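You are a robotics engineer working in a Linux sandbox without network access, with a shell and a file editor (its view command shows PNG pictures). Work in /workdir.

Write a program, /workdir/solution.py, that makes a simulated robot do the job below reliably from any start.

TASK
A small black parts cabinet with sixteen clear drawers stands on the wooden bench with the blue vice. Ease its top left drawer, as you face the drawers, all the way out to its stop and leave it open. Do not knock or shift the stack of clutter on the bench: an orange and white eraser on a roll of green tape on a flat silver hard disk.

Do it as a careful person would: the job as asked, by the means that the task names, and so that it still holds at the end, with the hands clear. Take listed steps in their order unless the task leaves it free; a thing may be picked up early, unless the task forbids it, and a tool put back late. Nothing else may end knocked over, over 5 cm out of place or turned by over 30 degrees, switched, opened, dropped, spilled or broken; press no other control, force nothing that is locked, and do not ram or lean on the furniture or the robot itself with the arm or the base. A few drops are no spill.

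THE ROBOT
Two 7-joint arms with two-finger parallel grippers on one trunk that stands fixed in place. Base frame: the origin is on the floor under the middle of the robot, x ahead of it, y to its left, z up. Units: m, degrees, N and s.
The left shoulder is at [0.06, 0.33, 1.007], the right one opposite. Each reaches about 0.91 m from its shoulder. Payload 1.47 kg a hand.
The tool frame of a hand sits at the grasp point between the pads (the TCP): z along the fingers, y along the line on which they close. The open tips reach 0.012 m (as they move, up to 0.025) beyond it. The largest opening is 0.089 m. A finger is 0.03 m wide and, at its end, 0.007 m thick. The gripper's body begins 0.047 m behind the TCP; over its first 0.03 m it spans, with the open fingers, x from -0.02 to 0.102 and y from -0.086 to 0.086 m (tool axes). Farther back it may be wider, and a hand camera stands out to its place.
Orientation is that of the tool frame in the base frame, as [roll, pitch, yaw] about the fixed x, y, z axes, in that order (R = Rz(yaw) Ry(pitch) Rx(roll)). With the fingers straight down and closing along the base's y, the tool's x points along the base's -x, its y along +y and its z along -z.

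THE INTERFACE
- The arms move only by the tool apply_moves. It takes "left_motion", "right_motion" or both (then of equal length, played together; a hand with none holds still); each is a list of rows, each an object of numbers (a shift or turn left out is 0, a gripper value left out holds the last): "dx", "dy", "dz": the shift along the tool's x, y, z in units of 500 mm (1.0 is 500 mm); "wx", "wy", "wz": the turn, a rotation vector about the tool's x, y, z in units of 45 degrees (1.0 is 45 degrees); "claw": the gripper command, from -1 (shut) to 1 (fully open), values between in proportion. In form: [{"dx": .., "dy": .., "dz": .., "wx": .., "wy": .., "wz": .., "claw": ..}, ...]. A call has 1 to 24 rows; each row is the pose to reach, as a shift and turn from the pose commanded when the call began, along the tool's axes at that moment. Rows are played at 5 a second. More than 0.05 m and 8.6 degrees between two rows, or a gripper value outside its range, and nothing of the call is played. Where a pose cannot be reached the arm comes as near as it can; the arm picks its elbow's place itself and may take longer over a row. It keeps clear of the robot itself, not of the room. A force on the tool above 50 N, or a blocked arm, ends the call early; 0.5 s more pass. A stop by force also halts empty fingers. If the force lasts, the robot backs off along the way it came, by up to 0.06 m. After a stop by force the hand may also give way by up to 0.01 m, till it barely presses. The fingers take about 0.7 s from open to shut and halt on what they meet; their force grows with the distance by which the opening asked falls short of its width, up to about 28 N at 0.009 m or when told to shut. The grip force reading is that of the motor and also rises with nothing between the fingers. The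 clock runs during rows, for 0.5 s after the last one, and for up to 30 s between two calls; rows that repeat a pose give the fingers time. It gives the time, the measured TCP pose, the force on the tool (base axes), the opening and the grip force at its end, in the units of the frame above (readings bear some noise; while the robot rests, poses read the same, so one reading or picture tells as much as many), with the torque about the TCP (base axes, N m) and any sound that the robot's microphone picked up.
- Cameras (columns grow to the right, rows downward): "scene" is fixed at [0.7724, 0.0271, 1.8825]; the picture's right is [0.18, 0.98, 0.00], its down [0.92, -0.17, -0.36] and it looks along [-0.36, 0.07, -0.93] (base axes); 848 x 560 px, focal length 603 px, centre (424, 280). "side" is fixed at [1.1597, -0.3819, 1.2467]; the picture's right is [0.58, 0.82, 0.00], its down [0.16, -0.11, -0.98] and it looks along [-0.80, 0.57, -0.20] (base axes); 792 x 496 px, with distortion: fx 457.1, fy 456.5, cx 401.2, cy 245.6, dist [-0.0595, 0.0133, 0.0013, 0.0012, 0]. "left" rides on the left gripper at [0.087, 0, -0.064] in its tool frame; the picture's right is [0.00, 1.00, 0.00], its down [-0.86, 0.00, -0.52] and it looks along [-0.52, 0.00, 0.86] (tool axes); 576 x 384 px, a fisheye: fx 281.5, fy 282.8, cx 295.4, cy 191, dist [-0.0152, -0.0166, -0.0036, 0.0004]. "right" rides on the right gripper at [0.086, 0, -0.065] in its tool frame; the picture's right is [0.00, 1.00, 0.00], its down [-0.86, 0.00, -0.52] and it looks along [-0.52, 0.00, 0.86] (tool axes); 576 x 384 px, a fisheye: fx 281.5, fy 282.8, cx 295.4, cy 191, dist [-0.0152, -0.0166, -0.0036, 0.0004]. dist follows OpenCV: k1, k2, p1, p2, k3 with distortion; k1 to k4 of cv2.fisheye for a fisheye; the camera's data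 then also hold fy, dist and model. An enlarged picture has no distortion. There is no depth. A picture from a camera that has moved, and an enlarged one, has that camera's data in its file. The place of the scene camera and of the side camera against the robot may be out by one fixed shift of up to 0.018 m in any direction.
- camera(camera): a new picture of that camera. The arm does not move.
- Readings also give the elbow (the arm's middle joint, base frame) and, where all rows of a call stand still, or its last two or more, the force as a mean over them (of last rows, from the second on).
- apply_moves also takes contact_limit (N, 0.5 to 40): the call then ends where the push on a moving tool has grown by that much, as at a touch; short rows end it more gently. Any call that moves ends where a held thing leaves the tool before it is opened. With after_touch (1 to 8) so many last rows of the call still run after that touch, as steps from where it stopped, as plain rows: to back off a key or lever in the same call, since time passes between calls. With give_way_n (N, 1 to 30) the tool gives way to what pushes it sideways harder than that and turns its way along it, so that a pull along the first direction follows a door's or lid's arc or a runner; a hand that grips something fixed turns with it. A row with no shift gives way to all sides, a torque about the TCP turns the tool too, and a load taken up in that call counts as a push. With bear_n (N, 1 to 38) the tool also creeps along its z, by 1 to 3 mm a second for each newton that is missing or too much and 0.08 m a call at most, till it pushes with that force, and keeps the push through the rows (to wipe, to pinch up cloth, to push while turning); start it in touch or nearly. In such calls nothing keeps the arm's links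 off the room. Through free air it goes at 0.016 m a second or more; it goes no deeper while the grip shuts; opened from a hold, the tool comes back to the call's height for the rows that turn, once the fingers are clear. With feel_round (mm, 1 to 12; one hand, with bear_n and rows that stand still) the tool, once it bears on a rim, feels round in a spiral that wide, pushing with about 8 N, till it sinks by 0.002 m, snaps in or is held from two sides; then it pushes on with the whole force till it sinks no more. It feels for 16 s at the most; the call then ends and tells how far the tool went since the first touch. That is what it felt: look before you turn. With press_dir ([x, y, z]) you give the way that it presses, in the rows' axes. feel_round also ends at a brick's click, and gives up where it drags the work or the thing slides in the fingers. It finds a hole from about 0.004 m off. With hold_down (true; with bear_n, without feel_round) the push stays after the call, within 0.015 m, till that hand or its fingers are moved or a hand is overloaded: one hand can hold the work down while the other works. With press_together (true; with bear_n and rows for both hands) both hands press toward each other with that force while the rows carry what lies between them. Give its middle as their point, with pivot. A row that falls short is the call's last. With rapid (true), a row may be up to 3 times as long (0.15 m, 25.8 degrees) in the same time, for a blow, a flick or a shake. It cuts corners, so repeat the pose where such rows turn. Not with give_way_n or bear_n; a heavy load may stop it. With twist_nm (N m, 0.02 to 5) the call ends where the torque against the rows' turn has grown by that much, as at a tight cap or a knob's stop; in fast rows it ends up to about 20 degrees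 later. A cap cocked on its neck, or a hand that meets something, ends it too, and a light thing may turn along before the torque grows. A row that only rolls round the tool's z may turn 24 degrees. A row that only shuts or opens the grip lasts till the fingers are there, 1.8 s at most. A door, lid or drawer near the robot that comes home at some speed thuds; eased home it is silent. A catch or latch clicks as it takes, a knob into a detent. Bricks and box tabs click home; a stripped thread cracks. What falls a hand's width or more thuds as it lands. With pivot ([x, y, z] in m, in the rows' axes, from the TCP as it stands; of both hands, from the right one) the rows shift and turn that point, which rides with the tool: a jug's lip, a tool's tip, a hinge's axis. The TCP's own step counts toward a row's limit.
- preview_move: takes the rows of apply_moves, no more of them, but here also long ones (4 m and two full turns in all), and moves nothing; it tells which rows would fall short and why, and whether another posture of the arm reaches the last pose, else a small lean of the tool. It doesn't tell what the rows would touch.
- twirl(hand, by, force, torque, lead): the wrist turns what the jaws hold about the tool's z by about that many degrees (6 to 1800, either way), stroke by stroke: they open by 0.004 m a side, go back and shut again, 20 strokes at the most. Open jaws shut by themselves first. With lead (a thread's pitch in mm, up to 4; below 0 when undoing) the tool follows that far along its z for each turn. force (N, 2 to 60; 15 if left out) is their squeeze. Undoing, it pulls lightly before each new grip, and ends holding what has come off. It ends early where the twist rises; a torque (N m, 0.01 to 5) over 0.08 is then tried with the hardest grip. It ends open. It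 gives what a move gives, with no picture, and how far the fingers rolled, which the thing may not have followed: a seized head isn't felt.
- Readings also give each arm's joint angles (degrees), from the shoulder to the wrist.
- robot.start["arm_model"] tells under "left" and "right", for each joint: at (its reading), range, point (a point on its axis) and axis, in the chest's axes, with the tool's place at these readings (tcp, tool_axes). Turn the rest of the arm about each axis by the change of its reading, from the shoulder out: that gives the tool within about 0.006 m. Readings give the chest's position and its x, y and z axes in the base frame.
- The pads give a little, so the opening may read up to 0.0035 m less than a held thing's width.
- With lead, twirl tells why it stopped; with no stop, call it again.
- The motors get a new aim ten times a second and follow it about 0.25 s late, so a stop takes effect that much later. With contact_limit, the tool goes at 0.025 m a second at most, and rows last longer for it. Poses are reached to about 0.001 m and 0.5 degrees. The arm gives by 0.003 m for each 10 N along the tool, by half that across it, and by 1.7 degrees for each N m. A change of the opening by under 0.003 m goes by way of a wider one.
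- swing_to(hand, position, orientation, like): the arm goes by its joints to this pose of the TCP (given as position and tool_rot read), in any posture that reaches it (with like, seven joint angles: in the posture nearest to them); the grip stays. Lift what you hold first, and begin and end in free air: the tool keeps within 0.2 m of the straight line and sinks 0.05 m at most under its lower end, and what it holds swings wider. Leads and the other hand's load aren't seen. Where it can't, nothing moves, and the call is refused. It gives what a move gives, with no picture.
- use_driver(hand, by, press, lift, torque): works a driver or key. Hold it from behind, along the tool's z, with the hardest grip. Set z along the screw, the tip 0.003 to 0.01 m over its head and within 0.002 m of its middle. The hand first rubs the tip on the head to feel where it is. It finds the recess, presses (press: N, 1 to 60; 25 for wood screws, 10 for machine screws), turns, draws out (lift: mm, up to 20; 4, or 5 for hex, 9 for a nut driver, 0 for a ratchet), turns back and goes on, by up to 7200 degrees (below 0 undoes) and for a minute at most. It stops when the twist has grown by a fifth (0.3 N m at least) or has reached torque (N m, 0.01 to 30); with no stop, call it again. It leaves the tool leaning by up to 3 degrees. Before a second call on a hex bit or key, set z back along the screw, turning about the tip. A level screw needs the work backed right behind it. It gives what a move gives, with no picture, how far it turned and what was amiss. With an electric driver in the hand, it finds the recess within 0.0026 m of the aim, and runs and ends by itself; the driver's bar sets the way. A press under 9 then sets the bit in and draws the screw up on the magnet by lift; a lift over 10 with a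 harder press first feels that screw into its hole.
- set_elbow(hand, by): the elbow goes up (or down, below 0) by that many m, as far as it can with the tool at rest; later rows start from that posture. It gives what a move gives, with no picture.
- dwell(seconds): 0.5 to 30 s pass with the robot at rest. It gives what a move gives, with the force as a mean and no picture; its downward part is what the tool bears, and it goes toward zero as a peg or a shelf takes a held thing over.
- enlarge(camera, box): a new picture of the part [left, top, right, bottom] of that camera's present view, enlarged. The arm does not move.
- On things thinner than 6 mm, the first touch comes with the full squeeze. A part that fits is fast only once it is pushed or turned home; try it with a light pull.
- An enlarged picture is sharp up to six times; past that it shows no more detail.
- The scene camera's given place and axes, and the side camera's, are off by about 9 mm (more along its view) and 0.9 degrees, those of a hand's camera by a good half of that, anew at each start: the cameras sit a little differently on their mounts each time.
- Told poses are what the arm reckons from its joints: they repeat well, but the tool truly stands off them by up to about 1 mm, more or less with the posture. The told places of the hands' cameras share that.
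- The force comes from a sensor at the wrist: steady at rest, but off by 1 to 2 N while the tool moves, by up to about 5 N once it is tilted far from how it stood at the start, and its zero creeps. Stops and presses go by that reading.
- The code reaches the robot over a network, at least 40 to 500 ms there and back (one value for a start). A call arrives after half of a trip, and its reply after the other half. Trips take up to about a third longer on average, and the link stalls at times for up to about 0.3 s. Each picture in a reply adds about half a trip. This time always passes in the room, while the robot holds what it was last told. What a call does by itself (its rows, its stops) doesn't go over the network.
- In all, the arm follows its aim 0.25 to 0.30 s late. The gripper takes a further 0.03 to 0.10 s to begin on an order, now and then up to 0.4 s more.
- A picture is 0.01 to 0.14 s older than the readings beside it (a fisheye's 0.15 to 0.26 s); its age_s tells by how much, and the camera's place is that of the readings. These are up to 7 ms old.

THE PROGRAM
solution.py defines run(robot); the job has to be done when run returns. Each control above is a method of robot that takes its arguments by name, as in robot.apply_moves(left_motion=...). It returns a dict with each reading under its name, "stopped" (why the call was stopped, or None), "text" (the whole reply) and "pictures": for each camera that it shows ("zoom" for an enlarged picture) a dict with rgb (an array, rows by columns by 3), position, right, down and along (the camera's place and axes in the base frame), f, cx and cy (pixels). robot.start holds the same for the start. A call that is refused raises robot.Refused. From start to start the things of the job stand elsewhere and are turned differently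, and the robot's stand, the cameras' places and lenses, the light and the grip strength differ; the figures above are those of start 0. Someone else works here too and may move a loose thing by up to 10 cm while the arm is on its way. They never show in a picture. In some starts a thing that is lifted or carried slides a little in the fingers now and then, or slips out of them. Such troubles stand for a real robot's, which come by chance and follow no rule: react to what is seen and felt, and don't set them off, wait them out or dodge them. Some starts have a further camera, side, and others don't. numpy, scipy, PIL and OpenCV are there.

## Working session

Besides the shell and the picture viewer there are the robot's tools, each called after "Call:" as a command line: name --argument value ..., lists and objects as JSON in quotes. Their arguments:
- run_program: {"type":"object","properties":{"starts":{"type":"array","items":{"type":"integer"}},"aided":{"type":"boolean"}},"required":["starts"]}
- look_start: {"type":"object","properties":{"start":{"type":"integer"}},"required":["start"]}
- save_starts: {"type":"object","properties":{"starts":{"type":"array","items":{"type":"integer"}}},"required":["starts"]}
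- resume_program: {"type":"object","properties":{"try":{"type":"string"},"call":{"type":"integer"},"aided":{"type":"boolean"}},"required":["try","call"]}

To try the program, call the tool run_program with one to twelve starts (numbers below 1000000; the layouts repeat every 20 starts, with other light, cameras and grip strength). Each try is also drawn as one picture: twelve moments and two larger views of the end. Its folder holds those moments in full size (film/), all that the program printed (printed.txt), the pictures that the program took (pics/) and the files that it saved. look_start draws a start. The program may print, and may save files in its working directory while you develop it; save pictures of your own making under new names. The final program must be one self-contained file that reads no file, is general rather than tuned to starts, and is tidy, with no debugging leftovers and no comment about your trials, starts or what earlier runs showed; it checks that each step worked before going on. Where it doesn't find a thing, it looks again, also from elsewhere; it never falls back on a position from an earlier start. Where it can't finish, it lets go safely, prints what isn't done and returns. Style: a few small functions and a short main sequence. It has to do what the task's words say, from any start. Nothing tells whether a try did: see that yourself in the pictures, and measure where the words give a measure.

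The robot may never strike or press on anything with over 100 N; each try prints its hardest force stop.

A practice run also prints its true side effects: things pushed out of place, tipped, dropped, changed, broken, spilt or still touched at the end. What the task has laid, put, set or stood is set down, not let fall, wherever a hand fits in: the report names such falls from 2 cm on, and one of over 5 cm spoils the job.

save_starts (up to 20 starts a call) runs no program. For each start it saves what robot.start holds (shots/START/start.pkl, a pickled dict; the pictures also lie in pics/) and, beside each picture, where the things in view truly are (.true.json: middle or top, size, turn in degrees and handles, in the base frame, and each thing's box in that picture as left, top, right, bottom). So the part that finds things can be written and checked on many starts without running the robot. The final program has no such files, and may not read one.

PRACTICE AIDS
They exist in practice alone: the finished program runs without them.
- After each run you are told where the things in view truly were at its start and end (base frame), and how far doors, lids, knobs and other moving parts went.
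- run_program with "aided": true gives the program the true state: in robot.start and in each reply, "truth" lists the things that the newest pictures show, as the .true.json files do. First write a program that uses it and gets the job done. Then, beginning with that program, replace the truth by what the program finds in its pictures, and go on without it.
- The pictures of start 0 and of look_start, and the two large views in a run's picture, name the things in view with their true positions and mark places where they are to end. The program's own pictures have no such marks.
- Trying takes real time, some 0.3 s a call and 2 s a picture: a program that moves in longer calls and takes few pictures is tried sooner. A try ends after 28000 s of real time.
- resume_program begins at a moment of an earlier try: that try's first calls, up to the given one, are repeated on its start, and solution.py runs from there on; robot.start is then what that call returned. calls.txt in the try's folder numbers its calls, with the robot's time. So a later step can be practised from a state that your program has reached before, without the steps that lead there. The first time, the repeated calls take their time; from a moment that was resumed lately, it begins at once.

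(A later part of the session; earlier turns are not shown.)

Call:
run_program --starts '[9,10,11,12,13,14]'

```text
start 9: the program ran to its end; ended at 86 s after 44 calls; force stops 0; side effects: none; picture: runs/011_start9/film.png
truly, at the start (base frame, m): top left parts cabinet drawer middle [0.756, 0.212, 1.128], slid to 0.0 (shut 0.0, open 0.125); laptop hard disk middle [0.751, -0.171, 0.883], turned 45.0 degrees; insulating tape middle [0.75, -0.171, 0.896], turned 45.0 degrees; eraser middle [0.754, -0.174, 0.912], turned 45.0 degrees; vice jaw middle [0.392, -0.145, 0.95], slid to -0.0 (shut 0.0, open 0.08); vice screw bar middle [0.339, -0.198, 0.926], turned to -0.0 degrees (shut 0.0, open 200.0)
truly, at the end (base frame, m): top left parts cabinet drawer middle [0.668, 0.124, 1.128], slid to 0.1248 (shut 0.0, open 0.125); laptop hard disk middle [0.751, -0.171, 0.883], turned 45.0 degrees; insulating tape middle [0.75, -0.171, 0.896], turned 45.0 degrees; eraser middle [0.754, -0.174, 0.912], turned 45.0 degrees; usb stick middle [0.669, 0.125, 1.115], turned 45.0 degrees; vice jaw middle [0.392, -0.145, 0.95], slid to -0.0 (shut 0.0, open 0.08); memory module middle [0.733, 0.189, 1.039], turned 133.0 degrees; memory module middle [0.801, 0.12, 1.039], turned 134.0 degrees; second left parts cabinet drawer middle [0.756, 0.212, 1.055], slid to 0.0 (shut 0.0, open 0.125); top second parts cabinet drawer middle [0.825, 0.144, 1.128], slid to 0.0 (shut 0.0, open 0.125); block battery middle [0.826, 0.145, 1.135], turned 49.0 degrees; second second parts cabinet drawer middle [0.825, 0.144, 1.055], slid to 0.0 (shut 0.0, open 0.125); spare wireless card middle [0.74, 0.196, 0.966], turned 135.0 degrees; third left parts cabinet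 drawer middle [0.756, 0.212, 0.982], slid to 0.0 (shut 0.0, open 0.125); memory module middle [0.775, 0.231, 1.039], turned 132.0 degrees; aa battery middle [0.873, 0.091, 1.118], turned 45.0 degrees
truly, parts that move: top left parts cabinet drawer slides from 0 (shut) to 125 (open) mm: 0 at the start, 0 to 124.8 on the way, 124.8 at the end; vice jaw slides from 0 (shut) to 80 (open) mm: -0 at the start, -0 to -0 on the way, -0 at the end; vice screw bar turns from 0 (shut) to 200 (open) degrees: -0 at the start, -0 to -0 on the way, -0 at the end; top second parts cabinet drawer slides from 0 (shut) to 125 (open) mm: 0 at the start, 0 to 0 on the way, 0 at the end; second left parts cabinet drawer slides from 0 (shut) to 125 (open) mm: 0 at the start, 0 to 0 on the way, 0 at the end; second second parts cabinet drawer slides from 0 (shut) to 125 (open) mm: 0 at the start, 0 to 0 on the way, 0 at the end; top third parts cabinet drawer slides from 0 (shut) to 125 (open) mm: 0 at the start, 0 to 0 on the way, 0 at the end; third left parts cabinet drawer slides from 0 (shut) to 125 (open) mm: 0 at the start, 0 to 0 on the way, 0 at the end
The top left drawer stands open at its stop, 0.124 m out.

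start 10: the program ran to its end; ended at 92 s after 44 calls; force stops 0; side effects: none; picture: runs/011_start10/film.png
truly, at the start (base frame, m): top left parts cabinet drawer middle [0.756, 0.212, 1.128], slid to 0.0 (shut 0.0, open 0.125); laptop hard disk middle [0.762, -0.016, 0.883], turned 45.0 degrees; insulating tape middle [0.762, -0.015, 0.896], turned 45.0 degrees; eraser middle [0.765, -0.018, 0.912], turned 45.0 degrees; vice jaw middle [0.392, -0.145, 0.95], slid to -0.0 (shut 0.0, open 0.08); vice screw bar middle [0.339, -0.198, 0.926], turned to -0.0 degrees (shut 0.0, open 200.0)
truly, at the end (base frame, m): top left parts cabinet drawer middle [0.668, 0.124, 1.128], slid to 0.1248 (shut 0.0, open 0.125); laptop hard disk middle [0.762, -0.016, 0.883], turned 45.0 degrees; insulating tape middle [0.762, -0.015, 0.896], turned 45.0 degrees; eraser middle [0.765, -0.018, 0.912], turned 45.0 degrees; usb stick middle [0.669, 0.125, 1.115], turned 45.0 degrees; vice jaw middle [0.392, -0.145, 0.95], slid to -0.0 (shut 0.0, open 0.08); memory module middle [0.733, 0.189, 1.039], turned 133.0 degrees; memory module middle [0.801, 0.12, 1.039], turned 134.0 degrees; second left parts cabinet drawer middle [0.756, 0.212, 1.055], slid to 0.0 (shut 0.0, open 0.125); top second parts cabinet drawer middle [0.825, 0.144, 1.128], slid to 0.0 (shut 0.0, open 0.125); block battery middle [0.826, 0.145, 1.135], turned 49.0 degrees; spare wireless card middle [0.74, 0.196, 0.966], turned 135.0 degrees; second second parts cabinet drawer middle [0.825, 0.144, 1.055], slid to 0.0 (shut 0.0, open 0.125); third left parts cabinet drawer middle [0.756, 0.212, 0.982], slid to 0.0 (shut 0.0, open 0.125); memory module middle [0.775, 0.231, 1.039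], turned 132.0 degrees; aa battery middle [0.873, 0.091, 1.118], turned 45.0 degrees
truly, parts that move: top left parts cabinet drawer slides from 0 (shut) to 125 (open) mm: 0 at the start, 0 to 124.8 on the way, 124.8 at the end; vice jaw slides from 0 (shut) to 80 (open) mm: -0 at the start, -0 to -0 on the way, -0 at the end; vice screw bar turns from 0 (shut) to 200 (open) degrees: -0 at the start, -0 to -0 on the way, -0 at the end; top second parts cabinet drawer slides from 0 (shut) to 125 (open) mm: 0 at the start, 0 to 0 on the way, 0 at the end; second left parts cabinet drawer slides from 0 (shut) to 125 (open) mm: 0 at the start, 0 to 0 on the way, 0 at the end; second second parts cabinet drawer slides from 0 (shut) to 125 (open) mm: 0 at the start, 0 to 0 on the way, 0 at the end; top third parts cabinet drawer slides from 0 (shut) to 125 (open) mm: 0 at the start, 0 to 0 on the way, 0 at the end; third left parts cabinet drawer slides from 0 (shut) to 125 (open) mm: 0 at the start, 0 to 0 on the way, 0 at the end
The top left drawer stands open at its stop, 0.124 m out.

start 11: the program ran to its end; ended at 89 s after 46 calls; force stops 0; side effects: none; picture: runs/011_start11/film.png
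truly, at the start (base frame, m): top left parts cabinet drawer middle [0.756, 0.212, 1.128], slid to 0.0 (shut 0.0, open 0.125); laptop hard disk middle [0.722, -0.056, 0.883], turned 45.0 degrees; insulating tape middle [0.721, -0.055, 0.896], turned 45.0 degrees; eraser middle [0.725, -0.059, 0.912], turned 45.0 degrees; vice jaw middle [0.392, -0.145, 0.95], slid to -0.0 (shut 0.0, open 0.08); vice screw bar middle [0.339, -0.198, 0.926], turned to -0.0 degrees (shut 0.0, open 200.0)
truly, at the end (base frame, m): top left parts cabinet drawer middle [0.668, 0.124, 1.128], slid to 0.1248 (shut 0.0, open 0.125); laptop hard disk middle [0.722, -0.056, 0.883], turned 45.0 degrees; insulating tape middle [0.721, -0.055, 0.896], turned 45.0 degrees; eraser middle [0.725, -0.059, 0.912], turned 45.0 degrees; usb stick middle [0.669, 0.125, 1.115], turned 45.0 degrees; vice jaw middle [0.392, -0.145, 0.95], slid to -0.0 (shut 0.0, open 0.08); memory module middle [0.733, 0.189, 1.039], turned 133.0 degrees; memory module middle [0.801, 0.12, 1.039], turned 134.0 degrees; second left parts cabinet drawer middle [0.756, 0.212, 1.055], slid to 0.0 (shut 0.0, open 0.125); top second parts cabinet drawer middle [0.825, 0.144, 1.128], slid to 0.0 (shut 0.0, open 0.125); block battery middle [0.826, 0.145, 1.135], turned 49.0 degrees; second second parts cabinet drawer middle [0.825, 0.144, 1.055], slid to 0.0 (shut 0.0, open 0.125); spare wireless card middle [0.74, 0.196, 0.966], turned 135.0 degrees; third left parts cabinet drawer middle [0.756, 0.212, 0.982], slid to 0.0 (shut 0.0, open 0.125); aa battery middle [0.873, 0.091, 1.118], turned 45.0 degrees; memory module middle [0.775, 0.231, 1.039], turned 132.0 degrees
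truly, parts that move: top left parts cabinet drawer slides from 0 (shut) to 125 (open) mm: 0 at the start, 0 to 124.8 on the way, 124.8 at the end; vice jaw slides from 0 (shut) to 80 (open) mm: -0 at the start, -0 to -0 on the way, -0 at the end; vice screw bar turns from 0 (shut) to 200 (open) degrees: -0 at the start, -0 to -0 on the way, -0 at the end; top second parts cabinet drawer slides from 0 (shut) to 125 (open) mm: 0 at the start, 0 to 0 on the way, 0 at the end; second left parts cabinet drawer slides from 0 (shut) to 125 (open) mm: 0 at the start, 0 to 0 on the way, 0 at the end; second second parts cabinet drawer slides from 0 (shut) to 125 (open) mm: 0 at the start, 0 to 0 on the way, 0 at the end; top third parts cabinet drawer slides from 0 (shut) to 125 (open) mm: 0 at the start, 0 to 0 on the way, 0 at the end; third left parts cabinet drawer slides from 0 (shut) to 125 (open) mm: 0 at the start, 0 to 0 on the way, 0 at the end
The top left drawer stands open at its stop, 0.124 m out.

start 12: the program ran to its end; ended at 84 s after 40 calls; force stops 0; side effects: none; picture: runs/011_start12/film.png
truly, at the start (base frame, m): top left parts cabinet drawer middle [0.756, 0.212, 1.128], slid to 0.0 (shut 0.0, open 0.125); laptop hard disk middle [0.711, -0.067, 0.883], turned 45.0 degrees; insulating tape middle [0.71, -0.067, 0.896], turned 45.0 degrees; eraser middle [0.713, -0.07, 0.912], turned 45.0 degrees; vice jaw middle [0.392, -0.145, 0.95], slid to -0.0 (shut 0.0, open 0.08); vice screw bar middle [0.339, -0.198, 0.926], turned to -0.0 degrees (shut 0.0, open 200.0)
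truly, at the end (base frame, m): top left parts cabinet drawer middle [0.668, 0.124, 1.128], slid to 0.1248 (shut 0.0, open 0.125); laptop hard disk middle [0.711, -0.067, 0.883], turned 45.0 degrees; insulating tape middle [0.71, -0.067, 0.896], turned 45.0 degrees; eraser middle [0.713, -0.07, 0.912], turned 45.0 degrees; usb stick middle [0.669, 0.125, 1.115], turned 45.0 degrees; vice jaw middle [0.392, -0.145, 0.95], slid to -0.0 (shut 0.0, open 0.08); memory module middle [0.733, 0.189, 1.039], turned 133.0 degrees; memory module middle [0.801, 0.12, 1.039], turned 134.0 degrees; second left parts cabinet drawer middle [0.756, 0.212, 1.055], slid to 0.0 (shut 0.0, open 0.125); top second parts cabinet drawer middle [0.825, 0.144, 1.128], slid to 0.0 (shut 0.0, open 0.125); block battery middle [0.826, 0.145, 1.135], turned 49.0 degrees; second second parts cabinet drawer middle [0.825, 0.144, 1.055], slid to 0.0 (shut 0.0, open 0.125); spare wireless card middle [0.74, 0.196, 0.966], turned 135.0 degrees; third left parts cabinet drawer middle [0.756, 0.212, 0.982], slid to 0.0 (shut 0.0, open 0.125); aa battery middle [0.873, 0.091, 1.118], turned 45.0 degrees; memory module middle [0.775, 0.231, 1.039], turned 132.0 degrees
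truly, parts that move: top left parts cabinet drawer slides from 0 (shut) to 125 (open) mm: 0 at the start, 0 to 124.8 on the way, 124.8 at the end; vice jaw slides from 0 (shut) to 80 (open) mm: -0 at the start, -0 to -0 on the way, -0 at the end; vice screw bar turns from 0 (shut) to 200 (open) degrees: -0 at the start, -0 to -0 on the way, -0 at the end; top second parts cabinet drawer slides from 0 (shut) to 125 (open) mm: 0 at the start, 0 to 0 on the way, 0 at the end; second left parts cabinet drawer slides from 0 (shut) to 125 (open) mm: 0 at the start, 0 to 0 on the way, 0 at the end; second second parts cabinet drawer slides from 0 (shut) to 125 (open) mm: 0 at the start, 0 to 0 on the way, 0 at the end; top third parts cabinet drawer slides from 0 (shut) to 125 (open) mm: 0 at the start, 0 to 0 on the way, 0 at the end; third left parts cabinet drawer slides from 0 (shut) to 125 (open) mm: 0 at the start, 0 to 0 on the way, 0 at the end
The top left drawer stands open at its stop, 0.124 m out.

start 13: the program ran to its end; ended at 97 s after 42 calls; force stops 0; side effects: none; picture: runs/011_start13/film.png
truly, at the start (base frame, m): top left parts cabinet drawer middle [0.756, 0.212, 1.128], slid to 0.0 (shut 0.0, open 0.125); laptop hard disk middle [0.764, -0.185, 0.883], turned 45.0 degrees; insulating tape middle [0.764, -0.184, 0.896], turned 45.0 degrees; eraser middle [0.767, -0.187, 0.912], turned 45.0 degrees; vice jaw middle [0.392, -0.145, 0.95], slid to -0.0 (shut 0.0, open 0.08); vice screw bar middle [0.339, -0.198, 0.926], turned to -0.0 degrees (shut 0.0, open 200.0)
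truly, at the end (base frame, m): top left parts cabinet drawer middle [0.668, 0.124, 1.128], slid to 0.1248 (shut 0.0, open 0.125); laptop hard disk middle [0.764, -0.185, 0.883], turned 45.0 degrees; insulating tape middle [0.764, -0.184, 0.896], turned 45.0 degrees; eraser middle [0.767, -0.187, 0.912], turned 45.0 degrees; usb stick middle [0.669, 0.125, 1.115], turned 45.0 degrees; vice jaw middle [0.392, -0.145, 0.95], slid to -0.0 (shut 0.0, open 0.08); memory module middle [0.733, 0.189, 1.039], turned 133.0 degrees; memory module middle [0.801, 0.12, 1.039], turned 134.0 degrees; second left parts cabinet drawer middle [0.756, 0.212, 1.055], slid to 0.0 (shut 0.0, open 0.125); top second parts cabinet drawer middle [0.825, 0.144, 1.128], slid to 0.0 (shut 0.0, open 0.125); block battery middle [0.826, 0.145, 1.135], turned 49.0 degrees; second second parts cabinet drawer middle [0.825, 0.144, 1.055], slid to 0.0 (shut 0.0, open 0.125); spare wireless card middle [0.74, 0.196, 0.966], turned 135.0 degrees; third left parts cabinet drawer middle [0.756, 0.212, 0.982], slid to 0.0 (shut 0.0, open 0.125); memory module middle [0.775, 0.231, 1.039], turned 132.0 degrees; aa battery middle [0.873, 0.091, 1.118], turned 45.0 degrees
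truly, parts that move: top left parts cabinet drawer slides from 0 (shut) to 125 (open) mm: 0 at the start, 0 to 124.8 on the way, 124.8 at the end; vice jaw slides from 0 (shut) to 80 (open) mm: -0 at the start, -0 to -0 on the way, -0 at the end; vice screw bar turns from 0 (shut) to 200 (open) degrees: -0 at the start, -0 to -0 on the way, -0 at the end; top second parts cabinet drawer slides from 0 (shut) to 125 (open) mm: 0 at the start, 0 to 0 on the way, 0 at the end; second left parts cabinet drawer slides from 0 (shut) to 125 (open) mm: 0 at the start, 0 to 0 on the way, 0 at the end; second second parts cabinet drawer slides from 0 (shut) to 125 (open) mm: 0 at the start, 0 to 0 on the way, 0 at the end; top third parts cabinet drawer slides from 0 (shut) to 125 (open) mm: 0 at the start, 0 to 0 on the way, 0 at the end; third left parts cabinet drawer slides from 0 (shut) to 125 (open) mm: 0 at the start, 0 to 0 on the way, 0 at the end
The top left drawer stands open at its stop, 0.125 m out.

start 14: the program ran to its end; ended at 76 s after 40 calls; force stops 0; side effects: none; picture: runs/011_start14/film.png
truly, at the start (base frame, m): top left parts cabinet drawer middle [0.756, 0.212, 1.128], slid to 0.0 (shut 0.0, open 0.125); laptop hard disk middle [0.576, -0.202, 0.883], turned 45.0 degrees; insulating tape middle [0.575, -0.202, 0.896], turned 45.0 degrees; eraser middle [0.578, -0.205, 0.912], turned 45.0 degrees; vice jaw middle [0.392, -0.145, 0.95], slid to -0.0 (shut 0.0, open 0.08); vice screw bar middle [0.339, -0.198, 0.926], turned to -0.0 degrees (shut 0.0, open 200.0)
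truly, at the end (base frame, m): top left parts cabinet drawer middle [0.668, 0.124, 1.128], slid to 0.1248 (shut 0.0, open 0.125); laptop hard disk middle [0.576, -0.202, 0.883], turned 45.0 degrees; insulating tape middle [0.575, -0.202, 0.896], turned 45.0 degrees; eraser middle [0.578, -0.205, 0.912], turned 45.0 degrees; usb stick middle [0.669, 0.125, 1.115], turned 45.0 degrees; vice jaw middle [0.392, -0.145, 0.95], slid to -0.0 (shut 0.0, open 0.08); memory module middle [0.733, 0.189, 1.039], turned 133.0 degrees; memory module middle [0.801, 0.12, 1.039], turned 134.0 degrees; second left parts cabinet drawer middle [0.756, 0.212, 1.055], slid to 0.0 (shut 0.0, open 0.125); top second parts cabinet drawer middle [0.825, 0.144, 1.128], slid to 0.0 (shut 0.0, open 0.125); block battery middle [0.826, 0.145, 1.135], turned 49.0 degrees; second second parts cabinet drawer middle [0.825, 0.144, 1.055], slid to 0.0 (shut 0.0, open 0.125); spare wireless card middle [0.74, 0.196, 0.966], turned 135.0 degrees; third left parts cabinet drawer middle [0.756, 0.212, 0.982], slid to 0.0 (shut 0.0, open 0.125); memory module middle [0.775, 0.231, 1.039], turned 132.0 degrees; aa battery middle [0.873, 0.091, 1.118], turned 45.0 degrees
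truly, parts that move: top left parts cabinet drawer slides from 0 (shut) to 125 (open) mm: 0 at the start, 0 to 124.8 on the way, 124.8 at the end; vice jaw slides from 0 (shut) to 80 (open) mm: -0 at the start, -0 to -0 on the way, -0 at the end; vice screw bar turns from 0 (shut) to 200 (open) degrees: -0 at the start, -0 to -0 on the way, -0 at the end; top second parts cabinet drawer slides from 0 (shut) to 125 (open) mm: 0 at the start, 0 to 0 on the way, 0 at the end; second left parts cabinet drawer slides from 0 (shut) to 125 (open) mm: 0 at the start, 0 to 0 on the way, 0 at the end; second second parts cabinet drawer slides from 0 (shut) to 125 (open) mm: 0 at the start, 0 to 0 on the way, 0 at the end; top third parts cabinet drawer slides from 0 (shut) to 125 (open) mm: 0 at the start, 0 to 0 on the way, 0 at the end; third left parts cabinet drawer slides from 0 (shut) to 125 (open) mm: 0 at the start, 0 to 0 on the way, 0 at the end
The top left drawer stands open at its stop, 0.124 m out.
```

```bash
cd /workdir; for d in runs/011_start*; do echo "== $d"; grep -E "FIT|SEEN|grid|held thing|REFUSED|sound|thud" $d/log.txt | cut -c1-170 | tr '\n' '|' | sed 's/|  FIT/\n  FIT/g'; echo; done; echo; tail -22 runs/011_start13/log.txt | cut -c1-190; cp dev/main.py solution.py
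```

```text
== runs/011_start10
  grid (16, 47) 0.56 s|  grid (16, 46) 0.7 s
  FIT out/right/up [-15.8  -7.5  -4.5] head 45.42 pitch [97.  73.6] mount [ 0.  0. -0.] [-0.12 -0.19  0.26] rms 0.18|  grid (16, 45) 0.35 s|  grid (16, 46) 0.53 s|  grid (16, 44) 0.52 s|  grid (16, 45) 0.48 s
  FIT out/right/up [-11.4  -0.8  -5.7] head 44.62 pitch [96.6 73.3] mount [ 1.6 -3.4  0.6] [-0.17  0.05 -0.05] rms 0.35|59.3 apply l [ 9.4 -0.8 -0.9] [-0.2  0.1 -0. ] F [-1.1 -0.4  4.4] 0.0781 0.0 [ 33  23   4  90 -90  82 113] stopped in row 5 (left hand): the held thing left the tool; the|  SEEN 0.132|
== runs/011_start11
  grid (16, 45) 0.29 s|  grid (16, 46) 0.65 s
  FIT out/right/up [-5.  -8.2  5.8] head 45.19 pitch [95.9 72.7] mount [ 0.4  0.  -0.1] [-0.15 -0.6   0.43] rms 0.26|  grid (16, 45) 0.51 s|  grid (16, 46) 0.58 s|  grid (16, 46) 0.31 s|  grid (16, 45) 0.29 s
  FIT out/right/up [-10.5   0.1  -4. ] head 44.8 pitch [96.1 73. ] mount [ 0.3 -1.6  7.5] [0.16 0.22 0.3 ] rms 0.36|56.8 apply l [10.2 -0.8  0.7] [-0.2 -0.4  0.1] F [0.6 0.4 0.8] 0.078 0.1 [ 33  23   5  90 -90  82 112] stopped in row 5 (left hand): the held thing left the tool; the com|  SEEN 0.128|
== runs/011_start12
  grid (16, 45) 0.35 s|  grid (16, 44) 0.64 s
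  FIT out/right/up [-9.5 -3.3 -5. ] head 44.86 pitch [96.5 73.5] mount [ 0.4  0.1 -0.1] [-0.04 -0.01 -0.21] rms 0.22|  grid (16, 45) 0.56 s|  grid (16, 45) 0.23 s|  grid (16, 46) 0.27 s|  grid (16, 45) 0.2 s
  FIT out/right/up [-10.   -0.1  -3.2] head 44.85 pitch [96.3 72.9] mount [-0.5 -1.1 11. ] [-0.29 -0.12  0.46] rms 0.38|  SEEN 0.128|
== runs/011_start13
  grid (16, 45) 0.23 s|  grid (16, 46) 0.53 s
  FIT out/right/up [-1.2 -5.8  7.5] head 44.92 pitch [94.9 72.3] mount [-0.2 -0.  -0. ] [ 0.03 -0.07  0.18] rms 0.19|  grid (16, 45) 0.45 s|  grid (16, 45) 0.63 s|  grid (16, 44) 0.51 s|  grid (16, 45) 0.79 s
  FIT out/right/up [-14.2   0.7  -5. ] head 44.57 pitch [96.3 73.2] mount [-0.3 -0.5  0.2] [0.29 0.12 0.04] rms 0.3|65.1 apply l [ 9.9 -0.3  1. ] [-0.2 -0.1 -0.1] F [-6.5  0.6  0. ] 0.078 0.0 [ 32  23   6  90 -90  82 112] stopped in row 5 (left hand): the held thing left the tool; the |  SEEN 0.128|
== runs/011_start14
  grid (16, 45) 0.54 s|  grid (16, 46) 0.6 s
  FIT out/right/up [-3.7 -9.1  8.7] head 45.2 pitch [96.1 72.9] mount [ 0.7  0.1 -0.1] [-0.17 -0.32  0.06] rms 0.21|  grid (16, 45) 0.26 s|  grid (16, 45) 0.25 s|  grid (16, 44) 0.27 s|  grid (16, 45) 0.21 s
  FIT out/right/up [-14.1   0.4  -4.6] head 44.7 pitch [96.8 73.4] mount [-0.3 -3.  -2.8] [-0.21 -0.15  0.08] rms 0.33|51.5 apply l [9.3 1.1 1.4] [-0.2  0.3  0.2] F [ 2.4 -0.3 -0.1] 0.078 0.7 [ 32  24   6  89 -91  82 112] stopped in row 3 (left hand): the held thing left the tool; the com|  SEEN 0.13|
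== runs/011_start9
  grid (16, 45) 0.23 s|  grid (16, 46) 0.3 s
  FIT out/right/up [-20.3  -2.1  -1.9] head 45.41 pitch [96.9 73.5] mount [-0.4 -0.   0. ] [-0.07 -0.03  0.32] rms 0.21|  grid (16, 45) 0.27 s|  grid (15, 46) 0.5 s|  grid (16, 44) 0.64 s|  grid (15, 46) 0.22 s
  FIT out/right/up [-13.2  -0.3  -4.1] head 44.72 pitch [96.1 73.1] mount [-1.6  3.9 -1.7] [-0.05 -0.06  0.01] rms 0.34|55.8 apply l [8.8 0.6 1.8] [-0.   0.  -0.2] F [ 0.8 -0.9 -1. ] 0.0779 0.1 [ 33  24   5  89 -90  82 112] stopped in row 3 (left hand): the held thing left the tool; the co|  SEEN 0.118|

  grid (16, 45) 0.79 s
  FIT out/right/up [-14.2   0.7  -5. ] head 44.57 pitch [96.3 73.2] mount [-0.3 -0.5  0.2] [0.29 0.12 0.04] rms 0.3
45.4 apply l [229.   -6.2  21.7] [-9.9 -0.   1.3] F [-6.3  0.9  0.3] 0.078 0.1 [ 47  16  16  97 -86  97 113]
46.9 apply l [216.   -0.8   0.1] [-0.7  0.  -0.2] F [-6.5  0.7  0.2] 0.078 0.1 [ 49  26  15  86 -85 106 114]
48.3 dwell l [215.8  -0.8  -0.1] [-0.7  0.  -0.2] F [-6.5  0.6  0.3] 0.078 0.0 
57.3 apply l [33.4 -0.4 -0.2] [-0.4 -0.1 -0.1] F [-6.4  0.7  0.3] 0.078 0.1 [ 34  23   7  91 -90  84 113]
61.8 apply l [ 9.4  0.9 -0.3] [-0.2  0.  -0.1] F [-4.2  1.2  0. ] 0.078 1.0 [ 32  24   6  89 -90  82 112] stopped in row 18 (left hand): the force on the tool changed by as much as 
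63.2 apply l [ 9.   0.8 -0.3] [-0.3 -0.1 -0.1] F [ 0.9 -1.2  0.1] 0.0789 2.6 [ 32  24   6  89 -90  82 112]
65.1 apply l [ 9.9 -0.3  1. ] [-0.2 -0.1 -0.1] F [-6.5  0.6  0. ] 0.078 0.0 [ 32  23   6  90 -90  82 112] stopped in row 5 (left hand): the held thing left the tool; the commanded p
66.9 apply l [15.5  0.4  0.6] [-0.2 -0.1 -0.1] F [-6.6  0.6  0.3] 0.078 0.0 [ 32  23   6  90 -90  82 112]
69.3 apply l [15.2  0.4  0.6] [-0.2  0.  -0.1] F [-6.6  1.3  0.4] 0.0557 25.7 [ 32  23   6  90 -90  82 112]
70.5 apply l [15.2  0.4  0.6] [-0.3 -0.1 -0.1] F [-6.6 -1.2  0.2] 0.0557 26.4 [ 32  23   6  90 -90  82 112]
74.7 apply l [44.2  0.2  0.7] [-0.1 -0.1 -0.1] F [-6.6  0.1  0.3] 0.0557 26.2 [ 35  23   7  90 -89  86 113] stopped in row 16 (left hand): the force on the tool changed by as much as 
76.1 apply l [47.4  0.4  0.8] [-0.1 -0.1 -0.1] F [-6.7 -0.9  0.6] 0.0557 26.5 [ 35  23   8  90 -89  86 113]
77.2 apply l [47.6  0.4  0.8] [-0.1 -0.1 -0.1] F [-6.5  0.   0.7] 0.0557 25.9 [ 35  23   8  90 -89  86 113]
83.0 apply l [95.6 -0.   0.6] [-0.3 -0.1 -0.1] F [-6.9  0.7  0.3] 0.0557 25.8 [ 39  22   9  91 -88  92 113]
88.9 apply l [140.2   0.1   0.8] [-0.3 -0.1 -0.1] F [-6.9  0.9  0.6] 0.0557 26.1 [ 43  23  11  90 -86  97 114] stopped in row 24 (left hand): the force on the tool changed by as much as 
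90.4 apply l [140.4   0.1   0.8] [-0.2  0.  -0.1] F [-12.1   9.1   0.4] 0.0557 26.0 [ 43  23  11  90 -86  97 114]
93.2 apply l [140.4   0.1   0.8] [-0.2 -0.1 -0.1] F [-6.5  0.7  0.4] 0.0784 0.0 [ 43  23  11  90 -86  97 114]
95.0 apply l [219.2  -1.7  -0.2] [-0.2 -0.1 -0.1] F [-6.6  0.7  0.1] 0.0784 0.0 [ 50  26  14  86 -84 106 114]
96.4 dwell l [219.4  -1.6  -0.1] [-0.2 -0.1 -0.1] F [-6.5  0.6  0.4] 0.0784 0.2 
  SEEN 0.128
```

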